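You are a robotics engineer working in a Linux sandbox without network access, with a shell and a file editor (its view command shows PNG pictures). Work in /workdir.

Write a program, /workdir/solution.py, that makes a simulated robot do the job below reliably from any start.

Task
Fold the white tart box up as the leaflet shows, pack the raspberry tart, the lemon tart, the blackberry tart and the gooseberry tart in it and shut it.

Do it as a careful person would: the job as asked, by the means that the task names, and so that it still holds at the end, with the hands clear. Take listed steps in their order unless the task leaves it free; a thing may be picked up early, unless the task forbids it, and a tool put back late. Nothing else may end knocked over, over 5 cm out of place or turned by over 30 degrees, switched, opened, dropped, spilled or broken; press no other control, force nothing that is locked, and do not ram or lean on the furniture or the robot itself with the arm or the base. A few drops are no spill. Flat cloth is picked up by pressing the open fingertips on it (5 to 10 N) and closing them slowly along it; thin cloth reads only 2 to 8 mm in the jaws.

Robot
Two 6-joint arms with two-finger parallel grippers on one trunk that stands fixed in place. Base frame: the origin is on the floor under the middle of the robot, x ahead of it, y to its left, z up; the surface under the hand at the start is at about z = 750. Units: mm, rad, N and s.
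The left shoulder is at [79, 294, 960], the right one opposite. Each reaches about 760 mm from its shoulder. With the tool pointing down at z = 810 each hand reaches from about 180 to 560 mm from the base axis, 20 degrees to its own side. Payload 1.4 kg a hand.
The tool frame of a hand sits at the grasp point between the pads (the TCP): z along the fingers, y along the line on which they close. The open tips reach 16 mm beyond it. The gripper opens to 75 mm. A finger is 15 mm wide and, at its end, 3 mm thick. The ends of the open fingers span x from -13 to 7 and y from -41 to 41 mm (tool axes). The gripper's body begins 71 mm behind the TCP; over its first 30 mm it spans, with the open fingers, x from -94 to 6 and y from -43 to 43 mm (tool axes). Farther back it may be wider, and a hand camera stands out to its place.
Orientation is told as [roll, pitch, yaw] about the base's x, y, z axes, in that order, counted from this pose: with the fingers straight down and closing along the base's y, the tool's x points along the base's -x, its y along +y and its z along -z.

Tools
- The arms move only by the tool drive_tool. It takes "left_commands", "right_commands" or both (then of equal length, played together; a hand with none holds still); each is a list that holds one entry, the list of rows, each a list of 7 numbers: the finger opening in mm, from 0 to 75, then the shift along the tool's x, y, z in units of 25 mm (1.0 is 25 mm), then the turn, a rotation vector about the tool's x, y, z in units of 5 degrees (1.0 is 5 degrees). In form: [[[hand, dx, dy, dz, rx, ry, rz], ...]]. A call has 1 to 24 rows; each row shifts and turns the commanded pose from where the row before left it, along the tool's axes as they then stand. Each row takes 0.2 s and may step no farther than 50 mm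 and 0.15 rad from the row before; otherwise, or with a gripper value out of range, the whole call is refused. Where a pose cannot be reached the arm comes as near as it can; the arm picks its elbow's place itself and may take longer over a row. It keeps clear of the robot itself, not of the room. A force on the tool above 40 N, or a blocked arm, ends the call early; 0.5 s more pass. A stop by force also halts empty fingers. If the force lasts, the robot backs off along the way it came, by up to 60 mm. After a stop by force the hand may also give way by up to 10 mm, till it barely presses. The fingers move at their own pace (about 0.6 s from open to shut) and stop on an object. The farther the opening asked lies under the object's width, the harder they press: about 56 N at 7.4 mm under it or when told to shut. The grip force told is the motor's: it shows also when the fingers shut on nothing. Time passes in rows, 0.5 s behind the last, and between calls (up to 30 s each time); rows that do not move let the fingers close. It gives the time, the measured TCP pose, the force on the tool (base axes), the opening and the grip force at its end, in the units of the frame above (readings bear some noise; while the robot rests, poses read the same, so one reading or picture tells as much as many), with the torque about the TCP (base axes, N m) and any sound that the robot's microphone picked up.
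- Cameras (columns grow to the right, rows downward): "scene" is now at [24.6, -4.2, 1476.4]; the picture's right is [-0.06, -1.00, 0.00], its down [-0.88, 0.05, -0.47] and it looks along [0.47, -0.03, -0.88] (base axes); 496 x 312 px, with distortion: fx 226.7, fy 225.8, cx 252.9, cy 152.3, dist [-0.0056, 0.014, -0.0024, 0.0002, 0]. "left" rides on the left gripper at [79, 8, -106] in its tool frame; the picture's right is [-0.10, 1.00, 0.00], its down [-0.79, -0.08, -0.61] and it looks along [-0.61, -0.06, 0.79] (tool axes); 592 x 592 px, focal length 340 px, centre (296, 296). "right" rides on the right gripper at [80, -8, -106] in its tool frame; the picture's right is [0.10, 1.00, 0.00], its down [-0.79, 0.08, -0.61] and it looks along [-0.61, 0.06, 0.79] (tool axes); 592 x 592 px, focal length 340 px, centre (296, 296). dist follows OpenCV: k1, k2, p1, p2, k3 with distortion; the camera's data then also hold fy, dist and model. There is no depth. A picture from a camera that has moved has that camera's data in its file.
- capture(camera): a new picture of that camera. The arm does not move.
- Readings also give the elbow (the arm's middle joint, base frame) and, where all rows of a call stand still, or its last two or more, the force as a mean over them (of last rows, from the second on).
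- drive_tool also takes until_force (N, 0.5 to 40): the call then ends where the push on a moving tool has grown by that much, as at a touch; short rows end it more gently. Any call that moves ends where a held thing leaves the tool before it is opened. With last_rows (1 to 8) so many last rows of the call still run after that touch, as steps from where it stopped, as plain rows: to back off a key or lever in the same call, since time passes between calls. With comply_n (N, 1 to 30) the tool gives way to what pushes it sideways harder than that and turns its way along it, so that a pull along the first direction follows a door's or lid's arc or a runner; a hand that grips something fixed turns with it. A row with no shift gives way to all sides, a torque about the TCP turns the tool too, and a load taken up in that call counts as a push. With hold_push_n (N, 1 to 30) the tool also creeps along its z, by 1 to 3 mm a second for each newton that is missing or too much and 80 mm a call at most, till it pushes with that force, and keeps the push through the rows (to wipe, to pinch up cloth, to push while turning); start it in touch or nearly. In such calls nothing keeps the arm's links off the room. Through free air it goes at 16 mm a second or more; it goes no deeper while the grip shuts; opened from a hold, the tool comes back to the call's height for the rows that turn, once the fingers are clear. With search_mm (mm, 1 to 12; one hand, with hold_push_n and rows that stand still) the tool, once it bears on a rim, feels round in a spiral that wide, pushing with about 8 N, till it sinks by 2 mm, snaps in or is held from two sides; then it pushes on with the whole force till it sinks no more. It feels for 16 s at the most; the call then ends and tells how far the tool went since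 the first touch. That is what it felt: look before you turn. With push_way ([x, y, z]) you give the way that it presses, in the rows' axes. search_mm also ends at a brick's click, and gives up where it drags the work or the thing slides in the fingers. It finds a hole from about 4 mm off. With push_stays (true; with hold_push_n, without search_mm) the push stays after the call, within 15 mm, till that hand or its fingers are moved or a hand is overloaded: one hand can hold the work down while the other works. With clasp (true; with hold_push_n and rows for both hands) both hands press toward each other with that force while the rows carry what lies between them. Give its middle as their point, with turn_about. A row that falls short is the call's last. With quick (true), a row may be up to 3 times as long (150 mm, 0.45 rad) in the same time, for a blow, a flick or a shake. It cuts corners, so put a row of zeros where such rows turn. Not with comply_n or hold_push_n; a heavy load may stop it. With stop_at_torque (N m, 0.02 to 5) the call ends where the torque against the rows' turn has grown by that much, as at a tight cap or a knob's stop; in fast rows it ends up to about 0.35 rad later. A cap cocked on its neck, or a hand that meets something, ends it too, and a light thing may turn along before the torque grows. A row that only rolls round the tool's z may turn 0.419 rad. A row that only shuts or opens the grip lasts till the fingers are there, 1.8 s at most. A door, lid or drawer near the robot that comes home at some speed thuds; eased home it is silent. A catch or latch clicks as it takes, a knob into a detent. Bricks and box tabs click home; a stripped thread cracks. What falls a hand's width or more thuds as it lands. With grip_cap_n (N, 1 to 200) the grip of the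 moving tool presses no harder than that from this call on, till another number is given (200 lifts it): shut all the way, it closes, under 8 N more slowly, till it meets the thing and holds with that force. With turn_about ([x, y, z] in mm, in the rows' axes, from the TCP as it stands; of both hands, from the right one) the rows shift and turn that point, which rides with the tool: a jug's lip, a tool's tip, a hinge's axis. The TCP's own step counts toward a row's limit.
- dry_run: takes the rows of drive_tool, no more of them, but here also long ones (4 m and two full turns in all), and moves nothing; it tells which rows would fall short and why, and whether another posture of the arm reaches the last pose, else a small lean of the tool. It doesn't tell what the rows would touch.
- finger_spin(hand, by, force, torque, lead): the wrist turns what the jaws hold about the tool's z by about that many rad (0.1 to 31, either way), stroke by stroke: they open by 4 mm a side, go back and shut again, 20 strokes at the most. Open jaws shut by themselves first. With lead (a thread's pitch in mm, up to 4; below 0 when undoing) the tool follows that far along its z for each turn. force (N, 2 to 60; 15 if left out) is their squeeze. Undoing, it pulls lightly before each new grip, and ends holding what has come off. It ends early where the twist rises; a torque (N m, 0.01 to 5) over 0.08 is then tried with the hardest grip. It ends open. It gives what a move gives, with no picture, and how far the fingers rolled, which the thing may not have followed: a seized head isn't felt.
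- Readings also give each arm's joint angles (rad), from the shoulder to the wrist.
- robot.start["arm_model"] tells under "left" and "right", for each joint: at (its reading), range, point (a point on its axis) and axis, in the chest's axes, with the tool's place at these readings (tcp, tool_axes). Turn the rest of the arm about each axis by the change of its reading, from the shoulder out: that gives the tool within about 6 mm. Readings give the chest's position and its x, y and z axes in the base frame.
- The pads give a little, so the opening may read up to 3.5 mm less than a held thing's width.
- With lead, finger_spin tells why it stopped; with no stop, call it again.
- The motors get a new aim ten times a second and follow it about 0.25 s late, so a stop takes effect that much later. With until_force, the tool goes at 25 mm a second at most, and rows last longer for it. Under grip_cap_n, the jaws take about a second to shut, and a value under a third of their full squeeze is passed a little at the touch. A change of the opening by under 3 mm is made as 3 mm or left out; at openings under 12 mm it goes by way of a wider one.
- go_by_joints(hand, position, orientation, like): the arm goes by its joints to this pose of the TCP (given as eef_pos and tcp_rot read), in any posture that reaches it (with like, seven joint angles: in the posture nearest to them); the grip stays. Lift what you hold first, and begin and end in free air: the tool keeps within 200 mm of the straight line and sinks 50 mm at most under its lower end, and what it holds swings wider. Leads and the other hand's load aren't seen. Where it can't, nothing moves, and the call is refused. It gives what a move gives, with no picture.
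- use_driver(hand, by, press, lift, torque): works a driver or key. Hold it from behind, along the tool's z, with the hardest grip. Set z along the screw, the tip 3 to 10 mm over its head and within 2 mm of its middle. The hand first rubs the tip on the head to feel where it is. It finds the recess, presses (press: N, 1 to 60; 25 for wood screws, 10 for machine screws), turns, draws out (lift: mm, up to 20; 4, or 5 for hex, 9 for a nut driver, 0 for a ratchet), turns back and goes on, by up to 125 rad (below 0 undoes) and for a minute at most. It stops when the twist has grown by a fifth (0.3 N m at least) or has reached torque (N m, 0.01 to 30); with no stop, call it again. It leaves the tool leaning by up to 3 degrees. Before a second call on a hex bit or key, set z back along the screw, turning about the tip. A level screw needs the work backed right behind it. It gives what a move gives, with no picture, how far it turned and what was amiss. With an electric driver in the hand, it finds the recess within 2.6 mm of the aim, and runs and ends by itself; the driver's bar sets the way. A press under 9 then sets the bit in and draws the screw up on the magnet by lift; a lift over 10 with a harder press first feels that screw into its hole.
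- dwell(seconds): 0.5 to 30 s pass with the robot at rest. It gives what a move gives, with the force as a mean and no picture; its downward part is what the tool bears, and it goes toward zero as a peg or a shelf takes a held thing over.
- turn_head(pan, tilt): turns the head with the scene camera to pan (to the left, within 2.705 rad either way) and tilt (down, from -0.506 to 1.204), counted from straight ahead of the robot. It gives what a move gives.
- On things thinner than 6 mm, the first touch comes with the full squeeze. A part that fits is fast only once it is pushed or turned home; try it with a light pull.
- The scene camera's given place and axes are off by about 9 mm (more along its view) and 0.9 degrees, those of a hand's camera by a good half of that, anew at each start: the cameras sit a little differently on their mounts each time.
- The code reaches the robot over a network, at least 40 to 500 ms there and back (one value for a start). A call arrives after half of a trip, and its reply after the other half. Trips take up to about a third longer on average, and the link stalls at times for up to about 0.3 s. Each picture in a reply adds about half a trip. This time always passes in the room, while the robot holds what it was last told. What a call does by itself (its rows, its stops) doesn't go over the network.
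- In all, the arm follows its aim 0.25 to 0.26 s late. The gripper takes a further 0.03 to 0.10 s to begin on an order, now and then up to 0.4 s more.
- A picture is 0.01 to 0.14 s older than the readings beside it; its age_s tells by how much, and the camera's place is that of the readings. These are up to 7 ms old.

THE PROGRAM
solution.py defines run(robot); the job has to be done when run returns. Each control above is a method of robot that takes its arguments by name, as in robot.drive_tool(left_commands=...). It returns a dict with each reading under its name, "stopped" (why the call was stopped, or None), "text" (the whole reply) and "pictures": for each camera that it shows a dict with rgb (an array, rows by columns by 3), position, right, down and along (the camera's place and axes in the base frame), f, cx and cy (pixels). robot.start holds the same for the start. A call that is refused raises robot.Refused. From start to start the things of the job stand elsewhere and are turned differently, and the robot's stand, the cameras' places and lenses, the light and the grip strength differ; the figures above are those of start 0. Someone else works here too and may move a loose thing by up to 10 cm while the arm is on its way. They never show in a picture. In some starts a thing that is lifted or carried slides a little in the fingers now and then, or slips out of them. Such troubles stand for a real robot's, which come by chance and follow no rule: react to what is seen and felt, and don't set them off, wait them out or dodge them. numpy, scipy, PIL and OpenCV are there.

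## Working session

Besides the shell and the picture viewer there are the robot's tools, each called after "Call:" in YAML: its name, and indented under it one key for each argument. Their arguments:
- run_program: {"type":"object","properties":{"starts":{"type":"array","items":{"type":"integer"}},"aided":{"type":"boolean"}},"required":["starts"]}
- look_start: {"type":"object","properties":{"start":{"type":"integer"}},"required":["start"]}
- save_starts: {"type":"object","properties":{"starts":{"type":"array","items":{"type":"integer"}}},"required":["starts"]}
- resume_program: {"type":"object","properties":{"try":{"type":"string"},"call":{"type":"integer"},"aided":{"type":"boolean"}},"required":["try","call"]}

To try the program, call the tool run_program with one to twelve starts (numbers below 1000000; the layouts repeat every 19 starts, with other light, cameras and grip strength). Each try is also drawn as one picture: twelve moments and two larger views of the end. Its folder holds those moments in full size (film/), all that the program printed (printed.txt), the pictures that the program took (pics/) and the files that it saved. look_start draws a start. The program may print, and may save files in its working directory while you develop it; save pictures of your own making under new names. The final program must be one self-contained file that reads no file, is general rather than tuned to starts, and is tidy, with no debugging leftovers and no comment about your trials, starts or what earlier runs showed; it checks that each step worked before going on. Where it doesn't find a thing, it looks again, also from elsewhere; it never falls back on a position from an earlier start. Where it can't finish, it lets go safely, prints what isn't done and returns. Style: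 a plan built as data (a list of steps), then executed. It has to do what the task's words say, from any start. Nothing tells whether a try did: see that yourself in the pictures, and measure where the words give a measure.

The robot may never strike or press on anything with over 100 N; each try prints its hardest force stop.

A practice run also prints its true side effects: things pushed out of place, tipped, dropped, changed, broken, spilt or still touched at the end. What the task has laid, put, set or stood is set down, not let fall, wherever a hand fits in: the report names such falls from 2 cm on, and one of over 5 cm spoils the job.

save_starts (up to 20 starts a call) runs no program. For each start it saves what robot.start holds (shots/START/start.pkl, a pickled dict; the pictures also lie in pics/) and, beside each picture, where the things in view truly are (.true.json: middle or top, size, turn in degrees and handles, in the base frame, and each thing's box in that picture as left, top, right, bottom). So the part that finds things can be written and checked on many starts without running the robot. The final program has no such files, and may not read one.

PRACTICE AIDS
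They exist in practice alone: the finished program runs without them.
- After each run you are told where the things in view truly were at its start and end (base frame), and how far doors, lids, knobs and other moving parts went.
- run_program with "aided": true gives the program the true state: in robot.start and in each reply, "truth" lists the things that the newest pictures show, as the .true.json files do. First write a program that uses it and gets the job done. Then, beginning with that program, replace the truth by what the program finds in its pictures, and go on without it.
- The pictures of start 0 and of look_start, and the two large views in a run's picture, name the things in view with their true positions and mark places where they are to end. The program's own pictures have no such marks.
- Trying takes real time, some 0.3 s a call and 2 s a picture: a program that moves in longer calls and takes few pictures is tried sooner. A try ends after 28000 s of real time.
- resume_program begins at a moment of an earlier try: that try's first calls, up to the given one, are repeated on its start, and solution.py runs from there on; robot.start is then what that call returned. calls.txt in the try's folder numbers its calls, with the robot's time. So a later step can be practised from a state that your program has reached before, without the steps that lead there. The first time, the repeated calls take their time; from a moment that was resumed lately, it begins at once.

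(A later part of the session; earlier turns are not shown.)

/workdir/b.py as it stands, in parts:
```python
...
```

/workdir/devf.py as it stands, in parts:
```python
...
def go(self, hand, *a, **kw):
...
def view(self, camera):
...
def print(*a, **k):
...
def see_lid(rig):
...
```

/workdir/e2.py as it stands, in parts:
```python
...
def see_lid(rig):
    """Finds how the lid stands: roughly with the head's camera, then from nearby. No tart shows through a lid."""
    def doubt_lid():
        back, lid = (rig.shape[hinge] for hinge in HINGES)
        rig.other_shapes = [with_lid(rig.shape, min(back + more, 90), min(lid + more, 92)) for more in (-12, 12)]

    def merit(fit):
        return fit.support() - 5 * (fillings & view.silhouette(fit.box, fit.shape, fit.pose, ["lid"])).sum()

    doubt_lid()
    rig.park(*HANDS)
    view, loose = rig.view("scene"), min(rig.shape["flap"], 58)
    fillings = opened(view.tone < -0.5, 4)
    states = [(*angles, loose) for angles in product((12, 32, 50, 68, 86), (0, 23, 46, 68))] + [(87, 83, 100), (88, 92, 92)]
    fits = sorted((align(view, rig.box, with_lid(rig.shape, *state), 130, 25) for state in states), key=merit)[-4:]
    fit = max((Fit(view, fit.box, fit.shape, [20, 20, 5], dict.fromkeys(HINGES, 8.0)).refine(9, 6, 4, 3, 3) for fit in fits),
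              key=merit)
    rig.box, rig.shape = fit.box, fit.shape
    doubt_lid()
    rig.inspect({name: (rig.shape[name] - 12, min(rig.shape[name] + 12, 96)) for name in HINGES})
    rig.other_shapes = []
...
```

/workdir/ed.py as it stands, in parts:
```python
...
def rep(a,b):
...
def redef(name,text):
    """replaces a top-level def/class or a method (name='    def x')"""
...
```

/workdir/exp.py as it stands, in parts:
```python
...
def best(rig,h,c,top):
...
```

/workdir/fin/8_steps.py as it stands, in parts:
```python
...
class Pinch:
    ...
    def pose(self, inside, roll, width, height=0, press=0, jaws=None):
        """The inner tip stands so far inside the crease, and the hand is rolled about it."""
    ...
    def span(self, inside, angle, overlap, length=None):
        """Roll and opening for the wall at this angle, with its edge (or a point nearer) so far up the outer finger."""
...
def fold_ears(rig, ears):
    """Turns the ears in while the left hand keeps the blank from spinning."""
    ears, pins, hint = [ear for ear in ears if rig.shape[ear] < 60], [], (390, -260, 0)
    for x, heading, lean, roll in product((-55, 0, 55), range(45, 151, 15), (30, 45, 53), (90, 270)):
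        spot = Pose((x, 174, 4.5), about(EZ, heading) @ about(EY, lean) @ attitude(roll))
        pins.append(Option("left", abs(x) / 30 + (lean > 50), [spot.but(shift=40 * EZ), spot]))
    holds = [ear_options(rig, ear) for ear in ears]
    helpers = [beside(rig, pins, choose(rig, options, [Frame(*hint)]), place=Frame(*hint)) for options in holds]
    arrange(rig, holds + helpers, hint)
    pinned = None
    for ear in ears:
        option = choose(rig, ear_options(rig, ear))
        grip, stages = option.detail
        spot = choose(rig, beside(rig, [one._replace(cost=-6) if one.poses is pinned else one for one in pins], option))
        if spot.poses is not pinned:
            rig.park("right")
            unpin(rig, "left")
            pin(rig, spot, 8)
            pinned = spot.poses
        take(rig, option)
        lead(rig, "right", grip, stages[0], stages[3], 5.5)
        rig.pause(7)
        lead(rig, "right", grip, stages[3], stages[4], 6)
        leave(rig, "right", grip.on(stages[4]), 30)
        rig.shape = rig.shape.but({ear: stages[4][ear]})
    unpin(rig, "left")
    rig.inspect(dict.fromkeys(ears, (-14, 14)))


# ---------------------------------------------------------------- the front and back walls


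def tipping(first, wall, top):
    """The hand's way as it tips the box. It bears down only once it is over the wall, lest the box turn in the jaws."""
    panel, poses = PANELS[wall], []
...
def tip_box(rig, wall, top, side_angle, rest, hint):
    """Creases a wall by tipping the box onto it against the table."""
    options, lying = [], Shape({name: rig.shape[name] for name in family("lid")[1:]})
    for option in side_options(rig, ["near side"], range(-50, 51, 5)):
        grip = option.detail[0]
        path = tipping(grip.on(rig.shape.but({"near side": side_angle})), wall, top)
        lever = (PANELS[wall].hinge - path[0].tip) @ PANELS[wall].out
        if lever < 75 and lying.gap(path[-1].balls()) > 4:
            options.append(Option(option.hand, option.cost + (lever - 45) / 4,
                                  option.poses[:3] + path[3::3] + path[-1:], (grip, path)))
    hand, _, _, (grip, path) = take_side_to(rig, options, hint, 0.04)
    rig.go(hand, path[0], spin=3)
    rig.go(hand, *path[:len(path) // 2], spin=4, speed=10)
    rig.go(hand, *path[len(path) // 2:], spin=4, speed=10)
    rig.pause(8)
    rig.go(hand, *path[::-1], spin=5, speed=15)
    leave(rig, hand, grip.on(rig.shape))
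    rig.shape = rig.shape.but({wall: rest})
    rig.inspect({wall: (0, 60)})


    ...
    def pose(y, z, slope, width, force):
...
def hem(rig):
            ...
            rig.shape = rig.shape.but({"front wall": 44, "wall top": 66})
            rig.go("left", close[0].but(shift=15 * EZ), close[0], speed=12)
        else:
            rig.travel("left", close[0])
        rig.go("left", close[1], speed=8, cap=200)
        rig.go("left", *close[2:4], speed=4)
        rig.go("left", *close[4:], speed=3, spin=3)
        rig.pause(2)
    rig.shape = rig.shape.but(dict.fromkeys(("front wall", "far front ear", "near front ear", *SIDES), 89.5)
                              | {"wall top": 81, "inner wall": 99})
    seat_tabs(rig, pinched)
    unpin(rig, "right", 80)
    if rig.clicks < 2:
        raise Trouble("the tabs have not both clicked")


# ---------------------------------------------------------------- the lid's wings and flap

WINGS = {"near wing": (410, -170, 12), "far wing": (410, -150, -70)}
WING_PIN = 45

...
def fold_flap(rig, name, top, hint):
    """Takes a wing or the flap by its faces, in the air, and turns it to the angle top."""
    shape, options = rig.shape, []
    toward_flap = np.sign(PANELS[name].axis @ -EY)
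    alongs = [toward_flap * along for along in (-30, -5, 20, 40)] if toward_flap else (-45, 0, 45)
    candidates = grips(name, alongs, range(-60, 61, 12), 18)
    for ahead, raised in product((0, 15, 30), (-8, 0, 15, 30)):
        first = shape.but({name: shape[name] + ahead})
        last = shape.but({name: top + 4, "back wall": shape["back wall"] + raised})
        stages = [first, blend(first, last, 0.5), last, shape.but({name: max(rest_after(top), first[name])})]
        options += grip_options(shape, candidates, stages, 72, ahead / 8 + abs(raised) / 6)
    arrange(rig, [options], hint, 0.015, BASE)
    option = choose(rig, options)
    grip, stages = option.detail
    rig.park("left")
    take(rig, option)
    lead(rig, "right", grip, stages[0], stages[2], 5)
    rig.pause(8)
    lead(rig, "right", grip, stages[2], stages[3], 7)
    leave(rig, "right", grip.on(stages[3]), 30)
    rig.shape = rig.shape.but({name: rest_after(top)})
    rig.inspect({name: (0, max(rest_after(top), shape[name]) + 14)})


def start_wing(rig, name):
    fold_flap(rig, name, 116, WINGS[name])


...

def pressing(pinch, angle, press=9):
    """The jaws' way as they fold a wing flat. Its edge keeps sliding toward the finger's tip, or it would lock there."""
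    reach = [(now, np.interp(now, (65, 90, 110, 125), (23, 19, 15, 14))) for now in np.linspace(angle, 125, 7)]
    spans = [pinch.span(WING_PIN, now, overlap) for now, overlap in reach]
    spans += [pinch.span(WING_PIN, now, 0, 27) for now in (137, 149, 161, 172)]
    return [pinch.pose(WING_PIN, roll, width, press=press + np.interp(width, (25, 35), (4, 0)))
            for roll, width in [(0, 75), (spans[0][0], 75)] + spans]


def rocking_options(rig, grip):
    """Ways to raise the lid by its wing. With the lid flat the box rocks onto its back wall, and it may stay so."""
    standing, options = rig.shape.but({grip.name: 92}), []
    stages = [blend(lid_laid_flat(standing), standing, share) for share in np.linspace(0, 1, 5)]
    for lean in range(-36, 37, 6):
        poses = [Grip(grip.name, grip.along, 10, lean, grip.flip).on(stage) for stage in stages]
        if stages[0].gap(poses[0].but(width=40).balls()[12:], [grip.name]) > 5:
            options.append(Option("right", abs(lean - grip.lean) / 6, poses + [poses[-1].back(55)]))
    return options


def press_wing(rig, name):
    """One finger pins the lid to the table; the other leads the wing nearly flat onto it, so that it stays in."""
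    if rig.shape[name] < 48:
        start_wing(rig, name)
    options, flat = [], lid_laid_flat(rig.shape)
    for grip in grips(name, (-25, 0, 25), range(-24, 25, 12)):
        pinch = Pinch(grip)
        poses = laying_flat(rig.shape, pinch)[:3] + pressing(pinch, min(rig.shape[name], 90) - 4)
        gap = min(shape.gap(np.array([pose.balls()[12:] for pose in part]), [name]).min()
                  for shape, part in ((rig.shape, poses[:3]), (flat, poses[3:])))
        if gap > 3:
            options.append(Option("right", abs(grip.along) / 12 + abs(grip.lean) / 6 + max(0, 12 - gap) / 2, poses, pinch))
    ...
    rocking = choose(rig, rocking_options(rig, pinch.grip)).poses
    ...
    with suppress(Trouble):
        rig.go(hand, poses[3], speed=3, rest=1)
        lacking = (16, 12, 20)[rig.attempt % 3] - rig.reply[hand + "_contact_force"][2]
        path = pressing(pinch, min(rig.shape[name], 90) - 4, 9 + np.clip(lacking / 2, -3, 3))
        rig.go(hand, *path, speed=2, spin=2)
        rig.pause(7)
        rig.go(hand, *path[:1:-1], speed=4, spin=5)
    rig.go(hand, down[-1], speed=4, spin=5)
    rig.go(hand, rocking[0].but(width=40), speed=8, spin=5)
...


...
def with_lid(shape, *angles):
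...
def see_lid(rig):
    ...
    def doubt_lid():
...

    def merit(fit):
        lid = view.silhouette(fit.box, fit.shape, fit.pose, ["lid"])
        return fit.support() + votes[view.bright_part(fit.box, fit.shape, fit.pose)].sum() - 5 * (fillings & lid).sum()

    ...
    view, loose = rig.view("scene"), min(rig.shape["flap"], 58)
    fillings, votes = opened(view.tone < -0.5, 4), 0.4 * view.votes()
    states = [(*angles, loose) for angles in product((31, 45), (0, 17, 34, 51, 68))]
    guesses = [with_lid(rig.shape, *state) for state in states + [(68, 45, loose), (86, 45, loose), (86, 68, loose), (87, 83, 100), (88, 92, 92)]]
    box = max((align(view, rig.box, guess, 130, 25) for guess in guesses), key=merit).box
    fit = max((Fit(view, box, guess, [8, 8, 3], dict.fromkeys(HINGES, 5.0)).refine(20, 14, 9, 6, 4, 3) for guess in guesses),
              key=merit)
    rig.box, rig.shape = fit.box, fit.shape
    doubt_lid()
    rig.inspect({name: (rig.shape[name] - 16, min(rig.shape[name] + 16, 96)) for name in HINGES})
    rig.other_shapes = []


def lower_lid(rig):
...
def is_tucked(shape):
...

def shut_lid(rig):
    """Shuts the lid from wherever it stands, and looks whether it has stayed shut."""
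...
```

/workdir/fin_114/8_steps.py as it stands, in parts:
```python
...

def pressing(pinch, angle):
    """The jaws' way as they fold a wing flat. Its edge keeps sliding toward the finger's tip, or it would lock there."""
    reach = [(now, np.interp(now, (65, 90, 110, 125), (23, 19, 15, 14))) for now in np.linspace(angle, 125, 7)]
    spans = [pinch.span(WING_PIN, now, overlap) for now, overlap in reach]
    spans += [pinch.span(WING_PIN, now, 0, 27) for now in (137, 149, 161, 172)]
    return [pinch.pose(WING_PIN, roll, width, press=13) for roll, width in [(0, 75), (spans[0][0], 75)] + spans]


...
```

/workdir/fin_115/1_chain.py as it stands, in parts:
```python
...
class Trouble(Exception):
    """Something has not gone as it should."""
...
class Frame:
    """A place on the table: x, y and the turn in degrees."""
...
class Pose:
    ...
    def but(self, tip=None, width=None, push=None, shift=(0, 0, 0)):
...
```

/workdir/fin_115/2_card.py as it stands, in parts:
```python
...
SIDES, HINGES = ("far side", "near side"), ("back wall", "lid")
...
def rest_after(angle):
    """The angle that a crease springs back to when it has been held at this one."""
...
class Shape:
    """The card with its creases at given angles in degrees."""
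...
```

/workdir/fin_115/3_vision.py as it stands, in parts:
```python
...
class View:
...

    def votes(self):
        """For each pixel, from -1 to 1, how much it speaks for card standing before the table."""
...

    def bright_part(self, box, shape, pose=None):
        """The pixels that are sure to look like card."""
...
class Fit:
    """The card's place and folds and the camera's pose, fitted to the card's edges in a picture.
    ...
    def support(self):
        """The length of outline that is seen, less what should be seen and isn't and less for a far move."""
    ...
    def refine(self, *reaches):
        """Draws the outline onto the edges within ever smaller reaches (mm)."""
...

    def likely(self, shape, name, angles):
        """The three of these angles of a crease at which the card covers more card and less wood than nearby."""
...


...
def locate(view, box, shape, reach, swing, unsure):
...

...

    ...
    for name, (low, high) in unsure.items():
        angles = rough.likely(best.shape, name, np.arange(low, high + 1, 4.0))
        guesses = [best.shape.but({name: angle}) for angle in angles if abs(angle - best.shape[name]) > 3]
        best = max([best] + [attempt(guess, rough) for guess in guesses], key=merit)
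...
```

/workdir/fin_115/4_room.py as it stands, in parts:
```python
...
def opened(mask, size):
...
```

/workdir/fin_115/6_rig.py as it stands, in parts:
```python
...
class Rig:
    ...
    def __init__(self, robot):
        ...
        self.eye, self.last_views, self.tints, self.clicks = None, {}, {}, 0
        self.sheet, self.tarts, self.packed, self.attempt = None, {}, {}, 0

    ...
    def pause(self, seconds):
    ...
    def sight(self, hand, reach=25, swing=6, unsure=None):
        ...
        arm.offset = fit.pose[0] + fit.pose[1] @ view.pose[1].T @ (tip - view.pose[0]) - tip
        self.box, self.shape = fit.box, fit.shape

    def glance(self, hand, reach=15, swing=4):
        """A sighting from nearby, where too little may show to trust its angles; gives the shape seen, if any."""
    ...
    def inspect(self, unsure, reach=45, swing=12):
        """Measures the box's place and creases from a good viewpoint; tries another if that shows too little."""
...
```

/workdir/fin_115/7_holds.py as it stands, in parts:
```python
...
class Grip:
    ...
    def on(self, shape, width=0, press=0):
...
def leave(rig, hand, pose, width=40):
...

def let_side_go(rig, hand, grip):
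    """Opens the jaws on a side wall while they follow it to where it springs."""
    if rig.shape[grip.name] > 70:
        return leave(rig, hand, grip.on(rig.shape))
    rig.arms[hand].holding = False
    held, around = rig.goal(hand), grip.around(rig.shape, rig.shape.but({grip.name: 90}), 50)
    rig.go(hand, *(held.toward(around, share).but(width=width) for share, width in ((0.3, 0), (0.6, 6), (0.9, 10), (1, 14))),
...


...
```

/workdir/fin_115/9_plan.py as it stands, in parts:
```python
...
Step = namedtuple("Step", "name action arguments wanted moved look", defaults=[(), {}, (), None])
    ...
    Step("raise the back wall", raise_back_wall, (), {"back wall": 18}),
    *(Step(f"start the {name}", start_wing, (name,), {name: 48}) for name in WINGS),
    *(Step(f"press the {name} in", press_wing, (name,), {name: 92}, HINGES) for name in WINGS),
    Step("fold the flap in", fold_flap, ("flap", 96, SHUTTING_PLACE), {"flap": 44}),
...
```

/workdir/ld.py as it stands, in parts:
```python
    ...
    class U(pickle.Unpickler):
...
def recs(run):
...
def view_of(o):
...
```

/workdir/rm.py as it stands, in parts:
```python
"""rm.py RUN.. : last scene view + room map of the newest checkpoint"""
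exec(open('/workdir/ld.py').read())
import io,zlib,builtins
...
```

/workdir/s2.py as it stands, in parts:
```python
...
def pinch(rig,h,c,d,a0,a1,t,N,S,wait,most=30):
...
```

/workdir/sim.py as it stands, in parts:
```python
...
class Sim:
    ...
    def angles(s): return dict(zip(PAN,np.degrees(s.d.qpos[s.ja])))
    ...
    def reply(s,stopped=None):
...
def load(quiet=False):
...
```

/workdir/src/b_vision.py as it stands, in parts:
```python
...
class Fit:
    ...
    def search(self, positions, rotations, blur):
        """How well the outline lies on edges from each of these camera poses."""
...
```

View /workdir/v/a.png

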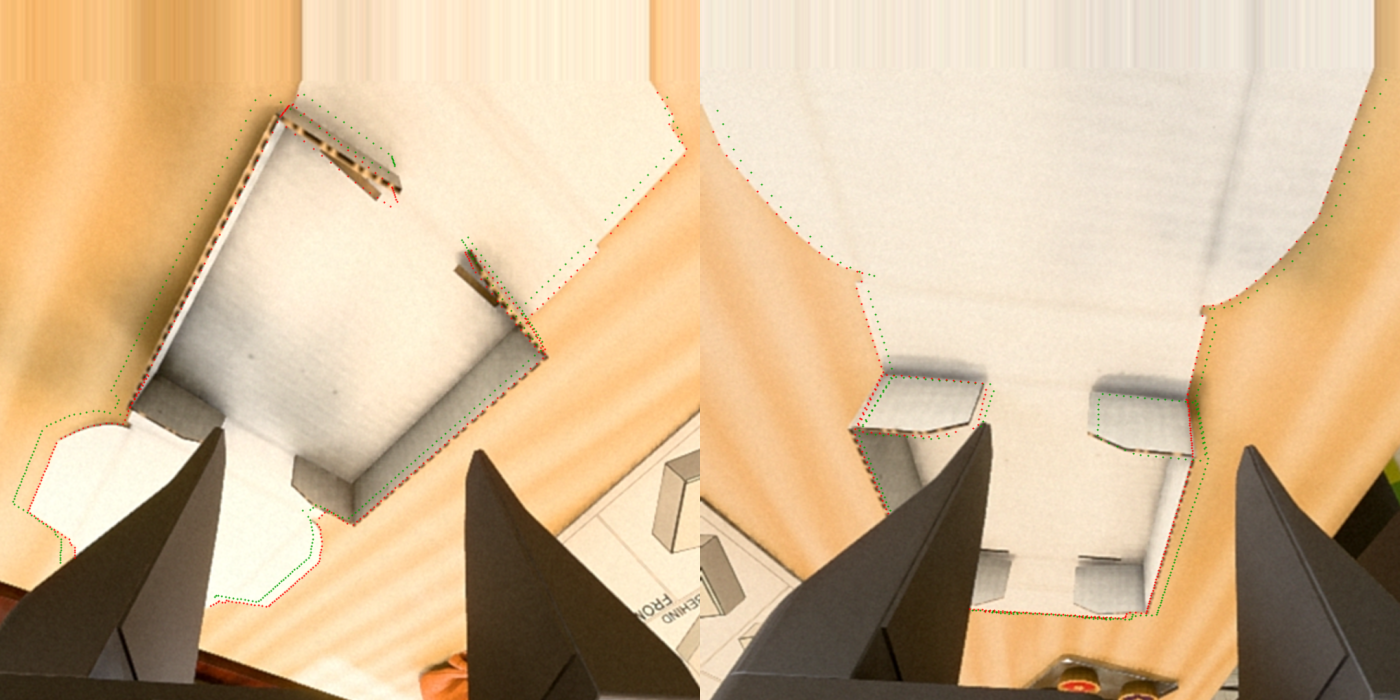

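```bash
cd /workdir; cat ed.py; cat t_w.py; cat > e116.py <<'EOF'
from ed import *
rep('''    rig.inspect(dict.fromkeys(ears, (-14, 14)))''', '''    rig.inspect(dict.fromkeys(ears, (50, 100)))''')
rep('''WINGS = {"near wing": (410, -170, 12), "far wing": (410, -150, -70)}
WING_PIN = 45''', '''WINGS = ("near wing", "far wing")
WING_PIN = 45''')
redef('def start_wing', '''def bend_wing(rig, name):
    """Bends a wing as far as one hold allows; the near one needs two holds."""
    if name == "near wing" and rig.shape[name] < 48:
        fold_flap(rig, name, 116, (410, -170, 12))
    else:
        fold_flap(rig, name, 148, (410, -150, -70))
''')
rep('''shape.but({name: max(rest_after(top), first[name])})]''', '''shape.but({name: max(rest_after(top) + 3, first[name])})]''')
redef('def pressing', '''def pressing(pinch, angle):
    """The jaws' way as they fold a wing flat. Its edge keeps sliding toward the finger's tip, or it would lock there."""
    overlaps = (62, 78, 90, 105, 122), (36, 38, 31.5, 23, 16)
    spans = [pinch.span(WING_PIN, now, np.interp(now, *overlaps)) for now in np.linspace(angle, 122, 7)]
    spans += [pinch.span(WING_PIN, now, 0, 26) for now in (137, 149, 161, 172)]
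    return [pinch.pose(WING_PIN, max(roll, 3), width, press=13) for roll, width in [(3, 75), (spans[0][0], 75)] + spans]
''')
rep('''standing, options = rig.shape.but({grip.name: 92}), []''', '''standing, options = rig.shape.but({grip.name: 99}), []''')
rep('''    if rig.shape[name] < 48:
        start_wing(rig, name)
    options, flat''', '''    for least in (48, 70):
        if rig.shape[name] < least:
            bend_wing(rig, name)
    options, flat''')
rep('''        rig.go(hand, poses[3], speed=3, rest=1)
        lacking = (16, 12, 20)[rig.attempt % 3] - rig.reply[hand + "_contact_force"][2]
        path = pressing(pinch, min(rig.shape[name], 90) - 4, 9 + np.clip(lacking / 2, -3, 3))
        rig.go(hand, *path, speed=2, spin=2)
        rig.pause(7)
        rig.go(hand, *path[:1:-1], speed=4, spin=5)
''', '''        rig.go(hand, poses[3], speed=3, rest=1)
        rig.go(hand, *poses[4:], speed=2, spin=2)
        rig.pause(7)
        rig.go(hand, *poses[:4:-1], speed=4, spin=5)
''')
rep('''    *(Step(f"start the {name}", start_wing, (name,), {name: 48}) for name in WINGS),
''', '''    Step("start the near wing", bend_wing, ("near wing",), {"near wing": 48}),
    *(Step(f"bend the {name}", bend_wing, (name,), {name: 72}) for name in WINGS[::-1]),
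''')
# sides
rep('''    if rig.shape[grip.name] > 70:
        return leave(rig, hand, grip.on(rig.shape))
''', '''    if rig.shape[grip.name] > 70:
        rig.shape = rig.shape.but({grip.name: 88})
        return leave(rig, hand, grip.on(rig.shape))
''')
rep('''    leave(rig, hand, grip.on(rig.shape))
    rig.shape = rig.shape.but({wall: rest})''', '''    let_side_go(rig, hand, grip)
    rig.shape = rig.shape.but({wall: rest})''')
rep('''    rig.shape = rig.shape.but(dict.fromkeys(("front wall", "far front ear", "near front ear", *SIDES), 89.5)
                              | {"wall top": 81, "inner wall": 99})
''', '''    rig.shape = rig.shape.but(HEMMED)
''')
rep('''        raise Trouble("the tabs have not both clicked")
''', '''        raise Trouble("the tabs have not both clicked")
    rig.locked = HEMMED
''')
rep('''# ---------------------------------------------------------------- the front and back walls

''', '''# ---------------------------------------------------------------- the front and back walls

HEMMED = dict.fromkeys(("front wall", "far front ear", "near front ear", *SIDES), 89.5) | {"wall top": 81, "inner wall": 99}

''')
rep('''        self.box, self.shape = fit.box, fit.shape

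    def glance''', '''        self.box, self.shape = fit.box, fit.shape.but(self.locked)

    def glance''')
rep('''        self.sheet, self.tarts, self.packed, self.attempt = None, {}, {}, 0''',
    '''        self.sheet, self.tarts, self.packed, self.locked, self.attempt = None, {}, {}, {}, 0''')
rep('''        angles = rough.likely(best.shape, name, np.arange(low, high + 1, 4.0))
''', '''        angles = [*rough.likely(best.shape, name, np.arange(low, high + 1, 4.0))]
        angles += range(int(low), int(high) + 1, 12) if "wing" in name else []
''')
EOF
python3 e116.py; grep -n "sheet\|__dict__\|setdefault" devf.py | head -20
```

```text
import glob
def rep(a,b):
    fs=[f for f in glob.glob('/workdir/fin/[0-9]*.py') if a in open(f).read()]
    assert len(fs)==1 and open(fs[0]).read().count(a)==1,(len(fs),a[:70])
    s=open(fs[0]).read(); open(fs[0],'w').write(s.replace(a,b))
def redef(name,text):
    """replaces a top-level def/class or a method (name='    def x')"""
    import re
    ind=len(name)-len(name.lstrip()); pat=re.compile(r'^'+re.escape(name)+r'\b.*?(?=^\n+^ {0,%d}\S|\Z)'%ind,re.S|re.M)
    fs=[f for f in glob.glob('/workdir/fin/[0-9]*.py') if pat.search(open(f).read())]; assert len(fs)==1,(name,fs)
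    s=open(fs[0]).read(); assert len(pat.findall(s))==1,name
    open(fs[0],'w').write(pat.sub(lambda m:text.strip('\n')+'\n',s))
from ld import *
run,n,name=sys.argv[1],int(sys.argv[2]),sys.argv[3]
R=list(recs(run)); o=[o for o in R if o['control']=='view' and o['n']==n][0]; a=[r['args'] for r in R if r['control']=='locate' and r['n']==n][0]
v=view_of(o); f=locate(v,Frame(*o['box']),Shape(o['angles']),*a); print(a,f.shape[name],f.share,f.length)
votes=v.votes()
for ang in range(40,120,8):
    sh=f.shape.but({name:ang}); g=Fit(v,f.box,sh,[10,10,3],{name:8}); g.pose=f.pose; g.refine(7,5,3,2,2)
    print(ang,round(votes[v.bright_part(f.box,sh,f.pose)].sum()),round(g.shape[name]),round(g.share,2),g.length,round(g.support()))
17:        elif n.endswith(' tart') or 'sheet' in n: DEV['T'][n.split()[0]] = t
75:traced('find_tarts', lambda o, rig, v: ' '.join(f"{k[0]}{I(p[:2] - DEV['T'][k]['centre'][:2]) if k in DEV['T'] else I(p[:2])}" for k, p in rig.tarts.items()) + f" sheet{rig.sheet is not None and I(rig.sheet.values)}")
110:        rig, d = U(io.BytesIO(zlib.decompress(base64.b64decode(RESUME)))).load(); DEV.update(d); rig.sheet = Frame(*rig.sheet[:2], 0) if isinstance(rig.sheet, np.ndarray) else rig.sheet; rig.__dict__.setdefault('other_shapes', []); first = d['step'] if FIRST is None else FIRST
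```

```bash
cd /workdir; sed -i "s/rig.__dict__.setdefault('other_shapes', \[\]);/rig.__dict__.setdefault('other_shapes', []); rig.__dict__.setdefault('locked', HEMMED if rig.clicks >= 2 else {});/" devf.py; cat ld.py; grep -n "scene" runs/115_start17/log.txt | tail -4; grep -n "scene" runs/115_start16/log.txt | tail -4; tail -22 runs/115_start17/log.txt | cut -c1-200; python3 b.py tries=99; python3 t_w.py 115/17 351 "far wing"
```

```text
import glob,pickle,json,time,sys
for f in sorted(glob.glob('/workdir/fin/[0-9]*.py')): exec(compile(open(f).read(),f,'exec'))
np.set_printoptions(linewidth=200,suppress=True,precision=1)
def start_of(s): return pickle.load(open(f'/workdir/shots/{s}/start.pkl','rb'))
def truth_of(s): return {t['name']:t for cam in ('right','left','scene') for t in json.load(open(f'/workdir/shots/{s}/pics/000_{cam}.true.json'))['things']}
def mont(t,n,f='/workdir/v/a.png'):
    t=t+[t[0]*0]*(-len(t)%n); cv2.imwrite(f,np.vstack([np.hstack(t[i:i+n]) for i in range(0,len(t),n)]))
def rig_of(run,step):
    import zlib,io,builtins
    g=globals(); g['_CLS']={k:v for k,v in g.items() if isinstance(v,type)}; builtins.DEVG=g
    class U(pickle.Unpickler):
        def persistent_load(s,pid): return None
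    return U(io.BytesIO(zlib.decompress(open(sorted(glob.glob('/workdir/runs/'+run.replace('/','_start')+('' if '/' in run else '*')+f'/ck_{step:02d}_*.pkl'))[-1],'rb').read()))).load()[0]
def recs(run):
    f=open(sorted(glob.glob('/workdir/runs/'+run.replace('/','_start')+('' if '/' in run else '*')+'/rec.pkl'))[-1],'rb')
    while True:
        try: yield pickle.load(f)
        except EOFError: break
def view_of(o):
    rgb=cv2.imdecode(o['png'],1); e,a=o['pose']
    v=View(dict(f=o['focal'],cx=o['centre'][0],cy=o['centre'][1],rgb=rgb,position=e,right=a[:,0],down=a[:,1],along=a[:,2]))
    un=lambda b:np.unpackbits(b)[:rgb.shape[0]*rgb.shape[1]].reshape(rgb.shape[:2])>0
    v.hidden=un(o['hidden']); v.backed=un(o['backed']); v.back=lambda f:None; v.grade(None,o['usual']); del v.back
    return v
413:= #375 scene r140 share0.97 len2156 moved[5,2,-1] err[5,9,1] cam[0,0,0] FS=97/90 FWg=98/68
438:= #399 scene r140 share0.98 len2148 moved[6,1,-1] err[5,9,1] cam[0,0,0] FWg=98/68
463:= #423 scene r140 share0.97 len2084 moved[6,5,0] err[5,9,1] cam[0,0,0] FS=96/90 FWg=98/68
488:= #446 scene r140 share0.98 len2100 moved[4,2,0] err[5,9,1] cam[0,0,0] FWg=98/68
506:= #462 scene r140 share0.90 len1528 moved[-9,-9,0] err[-5,-1,2] cam[0,0,0]
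532:= #488 scene r140 share0.90 len1552 moved[0,-2,1] err[-3,-1,1] cam[0,0,0]
558:= #513 scene r140 share0.91 len1612 moved[0,-1,1] err[-3,0,1] cam[0,0,0]
585:= #538 scene r140 share0.92 len1668 moved[-3,4,1] err[-3,0,1] cam[0,0,0] FS=98/92
 #520 l g[0,50,95] e[3,-1,0] w59.9 G0 F[5,-3,0] B[403,-140,-1] BW90 FBe90 FFe90 FL99 FS89 FW90 FWg12 IW99 LID72 NBe90 NFe90 NS90 NW92 WT80
 #522 l g[0,58,55] e[4,-5,-1] w74.4 G0 F[-4,5,4] B[404,-140,-1] BW90 FBe90 FFe90 FL92 FS89 FW90 FWg12 IW99 LID88 NBe90 NFe90 NS90 NW92 WT80
 #523 r g[0,-132,68] e[-1,-1,-2] w50.0 G0 F[1,0,-2] B[404,-139,-1] BW90 FBe90 FFe90 FL92 FS89 FW90 FWg12 IW99 LID88 NBe90 NFe90 NS90 NW92 WT80
 #524 l g[0,61,100] e[-2,7,-8] w74.0 G0 F[0,-1,-4] B[403,-138,-1] BW90 FBe90 FFe90 FL92 FS89 FW90 FWg12 IW99 LID88 NBe90 NFe90 NS90 NW92 WT80
 #526 l g[-153,537,180] e[1,0,-1] w74.0 G0 F[3,1,1] B[403,-138,-1] BW90 FBe90 FFe90 FL92 FS89 FW90 FWg-16 IW99 LID88 NBe90 NFe90 NS90 NW92 WT80
 #527 r g[-190,-262,180] e[0,-1,-2] w75.1 G0 F[4,-2,0] B[403,-138,-1] BW90 FBe90 FFe90 FL92 FS89 FW90 FWg-16 IW99 LID88 NBe90 NFe90 NS90 NW92 WT80
 #529 r g[-94,-115,150] e[-3,-2,-2] w75.1 G0 F[4,-1,1] B[403,-138,-1] BW90 FBe90 FFe90 FL92 FS89 FW90 FWg-16 IW99 LID88 NBe90 NFe90 NS90 NW92 WT80
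= #530 hand r45 share0.91 len920 moved[44,0,-3] err[51,8,-1] cam[-1,0,0] FS=96/89 BW=83/90 LID=94/88 FWg=97/-16
* see_lid [83,94,92] B[403,-138,-1] BW90 FBe90 FFe90 FL92 FS89 FW90 FWg-16 IW99 LID88 NBe90 NFe90 NS90 NW92 WT80
* choose right comfort34 cost0 z[0,0,-100] x[71,-71,0] at[0,58,51] 
 #531 r g[0,58,111] e[-1,1,1] w0.0 G33 F[-6,-5,0] B[403,-138,-1] BW90 FBe90 FFe90 FL92 FS89 FW90 FWg-16 IW99 LID88 NBe90 NFe90 NS90 NW92 WT80
 #532 r g[0,58,51] e[-3,-1,3] w0.0 G33 F[-1,0,3] B[403,-138,-1] BW90 FBe90 FFe90 FL91 FS89 FW90 FWg-17 IW99 LID89 NBe90 NFe90 NS90 NW92 WT80
 #533 r g[0,58,51] e[-2,-2,2] w0.0 G34 F[-1,0,8] B[403,-138,-1] BW90 FBe90 FFe90 FL90 FS89 FW90 FWg-18 IW99 LID90 NBe90 NFe90 NS90 NW92 WT80
 #534 r g[0,58,65] e[-1,0,2] w0.0 G33 F[-1,-1,-2] B[403,-138,-1] BW90 FBe90 FFe90 FL90 FS89 FW90 FWg-18 IW99 LID90 NBe90 NFe90 NS90 NW92 WT80
 #535 r g[0,58,111] e[0,1,-1] w0.0 G33 F[2,1,-2] B[403,-138,-1] BW90 FBe90 FFe90 FL90 FS89 FW90 FWg-18 IW99 LID90 NBe90 NFe90 NS90 NW92 WT80
 #536 r g[-212,-279,180] e[-4,-3,0] w75.1 G0 F[4,-1,2] B[403,-138,-1] BW90 FBe90 FFe90 FL90 FS89 FW90 FWg-18 IW99 LID90 NBe90 NFe90 NS90 NW92 WT80
 #538 r g[-94,-115,150] e[-3,-2,0] w75.1 G0 F[4,-1,2] B[403,-138,-1] BW90 FBe90 FFe90 FL90 FS89 FW90 FWg-18 IW99 LID90 NBe90 NFe90 NS90 NW92 WT80
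= #539 hand r45 share0.85 len968 moved[-7,-1,0] err[0,9,2] cam[0,0,3] FS=96/89 BW=90/90 LID=94/90 FWg=97/-18
* see_lid [90,94,92] B[403,-138,-1] BW90 FBe90 FFe90 FL90 FS89 FW90 FWg-18 IW99 LID90 NBe90 NFe90 NS90 NW92 WT80
!! The box is folded, packed and shut.
 #540 r g[-177,-269,180] e[0,-2,-1] w75.1 G0 F[-3,3,-2] B[403,-138,-1] BW90 FBe90 FFe90 FL90 FS89 FW90 FWg-18 IW99 LID90 NBe90 NFe90 NS90 NW92 WT80
== end #540 t1562 B[403,-138,-1] BW90 FBe90 FFe90 FL90 FS89 FW90 FWg-18 IW99 LID90 NBe90 NFe90 NS90 NW92 WT80
(45, 12, {'far wing': (0, 116)}) 71.97928852529951 0.9915966386554622 944.0
40 80600 40 0.88 820.0 652
48 80548 49 0.87 816.0 636
56 80370 71 0.99 948.0 936
64 79999 72 0.99 952.0 940
72 79942 72 0.99 956.0 944
80 79155 72 0.99 952.0 934
88 78151 88 0.88 836.0 662
96 77034 95 0.88 836.0 662
104 75826 102 0.87 828.0 636
112 74517 115 0.87 840.0 654
```

```bash
cd /workdir; cat > t_wl.py <<'EOF'
from ld import *
for run in sys.argv[1:]:
    R=list(recs(run)); log=open(sorted(glob.glob('/workdir/runs/'+run.replace('/','_start')+'/log.txt'))[0]).read()
    n0=int(re.search(r'== \d+ shut the lid #(\d+)',log)[1])
    V=[o for o in R if o['control']=='view' and o['n']>n0]
    for o,o2 in zip(V,V[1:]):
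        if 'scene' not in str(o.get('camera',o.get('args'))) and len(o['hidden'])>30000: continue
        v=view_of(o); box,sh=Frame(*o2['box']),Shape(o2['angles'])
        f=Fit(v,box,sh,[8,8,3],dict.fromkeys(HINGES,5.0)).refine(6,4,3); votes=v.votes()
        print(run,o['n'],[round(sh[h]) for h in HINGES],[[int(votes[v.bright_part(f.box,f.shape.but({w:a}),f.pose)].sum()-votes[v.bright_part(f.box,f.shape,f.pose)].sum()) for a in (-20,0,20,40,60,80)] for w in WINGS])
EOF
python3 t_wl.py 115/17 115/16 115/3 114/4 110/9 115/10
```

```text
115/17 494 [49, 20] [[-282, -258, -193, -85, 0, 0], [0, 0, 0, 0, 0, 0]]
115/17 528 [90, 95] [[-130, -243, -273, -241, 0, 0], [358, 288, 174, 48, 0, 0]]
115/17 537 [89, 95] [[-134, -241, -270, -233, 6, 4], [372, 300, 183, 60, 0, 0]]
115/16 595 [88, 92] [[-134, -205, -212, -159, 6, 0], [-381, -329, -241, -131, -66, 0]]
115/16 605 [88, 92] [[-201, -253, -259, -209, 6, 0], [-374, -330, -246, -124, -64, 0]]
115/3 533 [89, 91] [[-37, -135, -169, -129, 5, 0], [-374, -298, -175, -47, 1, 0]]
115/3 542 [90, 90] [[-52, -155, -183, -158, 13, 7], [-383, -302, -180, -61, 0, 0]]
114/4 524 [87, 92] [[-60, -123, -137, -110, 0, 0], [-329, -285, -201, -99, 0, 0]]
114/4 534 [89, 90] [[-57, -120, -136, -109, 9, 0], [-344, -292, -201, -102, 0, 0]]
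110/9 516 [90, 92] [[-72, -162, -171, -127, 10, 3], [-440, -375, -274, -126, -3, 0]]
115/10 568 [45, 18] [[-30, 26, 116, 241, 172, 23], [-51, -27, -12, 0, 10, 7]]
115/10 590 [31, 35] [[-4, 39, 128, 238, 153, 11], [-42, -23, -9, 2, 12, 14]]
115/10 610 [32, 36] [[29, 57, 142, 237, 143, 7], [-32, -21, -12, -6, 3, 6]]
115/10 630 [32, 37] [[89, 118, 181, 275, 136, 0], [-25, -21, -12, 1, 6, 5]]
115/10 640 [30, 35] [[19, 57, 126, 223, 156, 4], [-13, -5, -1, -1, 2, 1]]
```

```bash
cd /workdir; grep -n "see_lid\|^!!" runs/115_start10/log.txt | cut -c1-170; ./N 115/10 555 568 | ./C | cut -c1-170
```

```text
623:!! shut the lid: a wing has caught on the box
645:!! shut the lid: a wing has caught on the box
667:!! shut the lid: a wing has caught on the box
689:!! shut the lid: a wing has caught on the box
706:!! shut the lid: the front wall is not where it should be
714:!! Not done: shut the lid
#555 r g[-21,-319,96] e[-2,1,1] w0 G44 F[0,1,1] B[410,-126,-13] BW33 FL54 FWg93 NW84
#557 r g[-13,-64,200] e[0,-1,1] w0 G44 F[-2,-2,-1] LID12
#558 r g[-15,-24,168] e[-2,1,0] w0 G44 F[0,-2,3] LID32
#559 r g[-18,-6,129] e[9,4,15] w0 G44 F[-5,-11,12] B[422,-118,-12] LID41 NW82
#561 r g[-21,-319,96] e[0,-2,-2] w0 G43 F[-1,4,3] B[418,-125,-13] LID17 NW81
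!! shut the lid: a wing has caught on the box
#562 l g[3,97,32] e[1,-1,2] w64 G0 F[-6,3,2] B[418,-126,-12]
#563 l g[3,124,93] e[1,-1,-2] w64 G0 F[0,0,-3]
#564 r g[-22,-320,96] e[-1,-1,-1] w59 G0 F[0,2,2]
#565 r g[-41,-359,135] e[3,-7,-17] w59 G0 F[2,-4,-1]
#566 l g[-296,467,180] e[2,-4,2] w75 G0 F[2,0,1] BW43
#567 r g[-120,-313,180] e[-5,0,-1] w74 G0 F[0,1,1]
```

```bash
cd /workdir; cat > e116b.py <<'EOF'
from ed import *
rep('''    rig.box, rig.shape = fit.box, fit.shape
    doubt_lid()
''', '''    rig.box, rig.shape = fit.box, fit.shape
    for name in WINGS if is_tucked(fit.shape) else ():
        inside, outside = (fit.shape.but({name: angle}) for angle in (95, 0))
        rig.shape = rig.shape.but({name: 0 if fit.covering(outside) > fit.covering(inside) + 120 else 95})
    doubt_lid()
''')
redef('    def likely', '''    def covering(self, shape):
        """How many more pixels of card than of wood this shape covers."""
        return self.view.votes[self.view.bright_part(self.box, shape, self.pose)].sum()

    def likely(self, shape, name, angles):
        """The three of these angles of a crease at which the card covers more card and less wood than nearby."""
        totals = np.array([self.covering(shape.but({name: angle})) for angle in angles])
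        peaks = np.flatnonzero((totals >= np.r_[totals[1:], -np.inf]) & (totals > np.r_[-np.inf, totals[:-1]]))
        return angles[peaks[np.argsort(-totals[peaks])[:3]]]
''')
rep('''    def votes(self):''', '''    @cached_property
    def votes(self):''')
rep('''        return fit.support() + votes[view.bright_part(fit.box, fit.shape, fit.pose)].sum() - 5 * (fillings & lid).sum()''',
    '''        return fit.support() + 0.4 * fit.covering(fit.shape) - 5 * (fillings & lid).sum()''')
rep('''    fillings, votes = opened(view.tone < -0.5, 4), 0.4 * view.votes()
    states = [(*angles, loose) for angles in product((31, 45), (0, 17, 34, 51, 68))]
    guesses = [with_lid(rig.shape, *state) for state in states + [(68, 45, loose), (86, 45, loose), (86, 68, loose), (87, 83, 100), (88, 92, 92)]]
''', '''    fillings = opened(view.tone < -0.5, 4)
    untucked = [*product((31, 45), (0, 17, 34, 51, 68)), (68, 45), (86, 45), (86, 68)]
    guesses = [with_lid(rig.shape, *angles, loose) for angles in untucked]
    guesses += [with_lid(rig.shape, 87, 83, 100), with_lid(rig.shape, 88, 92, 92)]
''')
redef('def shut_lid', '''def mend_wings(rig):
    """Bends a wing again that has given way."""
    rig.inspect(dict.fromkeys(WINGS, (0, 116)))
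    for name in WINGS:
        if rig.shape[name] < 85:
            bend_wing(rig, name)


def shut_lid(rig):
    """Shuts the lid from wherever it stands, and looks whether it has stayed shut."""
    if rig.attempt in (1, 3) and sum(rig.shape[hinge] for hinge in HINGES) < 95:
        mend_wings(rig)
    for action in (lower_lid, press_lid)[is_tucked(rig.shape):]:
        action(rig)
        see_lid(rig)
        if not is_tucked(rig.shape):
            raise Trouble("the flap is not inside the front wall")
    if min(rig.shape[name] for name in WINGS) < 45:
        raise Trouble("a wing has stayed outside")
    if sum(rig.shape[hinge] for hinge in HINGES) < 177 - rig.attempt:
        raise Trouble("the lid does not lie level")
''')
EOF
python3 e116b.py; grep -n "votes" fin/*.py devf.py | cut -c1-150; sed -n 1,30p fin/1_chain.py
```

```text
fin/3_vision.py:74:    def votes(self):
fin/3_vision.py:76:        votes = np.clip((self.tone - 0.45) * 5, -1, 1) * ~(self.hidden | self.dark)
fin/3_vision.py:77:        return np.where(self.backed, votes, np.minimum(votes, 0))
fin/3_vision.py:225:        return self.view.votes[self.view.bright_part(self.box, shape, self.pose)].sum()
fin/4_room.py:21:def best_run(votes, inside):
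fin/4_room.py:22:    """The ends of that stretch round an index whose votes sum highest."""
fin/4_room.py:23:    total = np.r_[0, np.cumsum(votes)]
fin/4_room.py:58:        votes = np.select([~seen | card, wood, plain], [0.05, 1.0, -0.25], -1.0)
fin/4_room.py:60:        right, left = best_run(votes[row - 20:row + 60].sum(0), column)
fin/4_room.py:61:        front = best_run(votes[:, right:left].sum(1), row)[0]
"""Folds the tart box as its leaflet shows, packs the four tarts in it and shuts the lid. Units: mm, N, s."""
import re
from collections import namedtuple
from contextlib import suppress
from copy import copy
from itertools import product

import cv2
import numpy as np
from scipy.ndimage import binary_dilation, binary_opening, distance_transform_edt, map_coordinates, label
from scipy.optimize import least_squares, linear_sum_assignment
from scipy.spatial.transform import Rotation

HANDS = ("left", "right")
OTHER = {"left": "right", "right": "left"}
TABLE = 750.0
CARD = 3.0
DOWN = np.diag([-1.0, 1.0, -1.0])
TIP = np.array([1.0, 0.0, 16.0])
CAMERA = np.array([79.0, 0.0, -122.0])
EX, EY, EZ = np.eye(3)


class Trouble(Exception):
    """Something has not gone as it should."""


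# ---------------------------------------------------------------- poses and kinematics
```

```bash
cd /workdir; python3 - <<'EOF'
from ed import *
rep('from copy import copy\n','from copy import copy\nfrom functools import cached_property\n')
EOF
sed -i 's/v.votes()/v.votes/' t_w.py t_wl.py; grep -n "locked\|other_shapes" dry.py ld.py; sed -i "s/\.load()\[0\]$/.load()[0]/" ld.py; python3 - <<'EOF'
s=open('/workdir/ld.py').read()
s=s.replace("    return U(io.BytesIO(","    r=U(io.BytesIO(").replace(".load()[0]\n",".load()[0]\n    r.__dict__.setdefault('locked',HEMMED if r.clicks>=2 else {}); return r\n")
open('/workdir/ld.py','w').write(s)
EOF
python3 b.py tries=99; time python3 dry.py 115/15 8 14 2>&1 | cut -c1-170 | tail -50
```

```text
== 8 start the near wing #311 t794
* best_place [428,-201,-27]->[365,-170,4] hint(410, -170, 12) worth[13] space17 7s
* choose right comfort59 cost0 near side al0 lean0 f-1
* choose right comfort19 cost6 near wing al-20 lean-36 f1
== 9 bend the far wing #328 t847
* best_place [365,-170,4]->[530,-225,-78] hint(410, -150, -70) worth[10] space23 5s
* choose right comfort46 cost1 near side al0 lean-20 f-1
* choose right comfort26 cost10 far wing al-5 lean48 f1
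== 10 bend the near wing #347 t909
* best_place [530,-225,-78]->[530,-225,-78] hint(410, -150, -70) worth[17] space23
* choose right comfort35 cost3 near wing al-20 lean-36 f-1
== 11 press the near wing in #356 t940
* choose right comfort18 cost0 near wing al0 lean0 f-1
* best_place [530,-225,-78]->[370,-160,-2] hint(400, -110, -10) worth[20,20] space12
* choose right comfort100 cost1 near side al0 lean-20 f-1
* choose right comfort31 cost0 near wing al0 lean0 f-1
* choose right comfort33 cost0 z[-16,-57,-81] x[0,-82,58] at[-71,-177,139]
== 12 press the far wing in #379 t1008
* choose right comfort35 cost0 far wing al0 lean0 f1
* best_place [370,-160,-2]->[370,-160,-2] hint(400, -110, -10) worth[20,20] space12
* choose right comfort35 cost0 far wing al0 lean0 f1
* choose right comfort38 cost0 z[16,-57,-81] x[0,-82,58] at[71,-177,139]
== 13 fold the flap in #394 t1054
* best_place [370,-160,-2]->[370,-160,-2] hint(410, -130, 0) worth[18] space12
* choose right comfort27 cost2 flap al0 lean48 f1
!! The box is folded, packed and shut.
== end #405 t1095
 cpu 22
real	0m22.105s
user	0m21.742s
sys	0m0.626s
```

```bash
cd /workdir; cp -r fin fin_116; python3 b.py tries=99
```

```text
(no output)
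```

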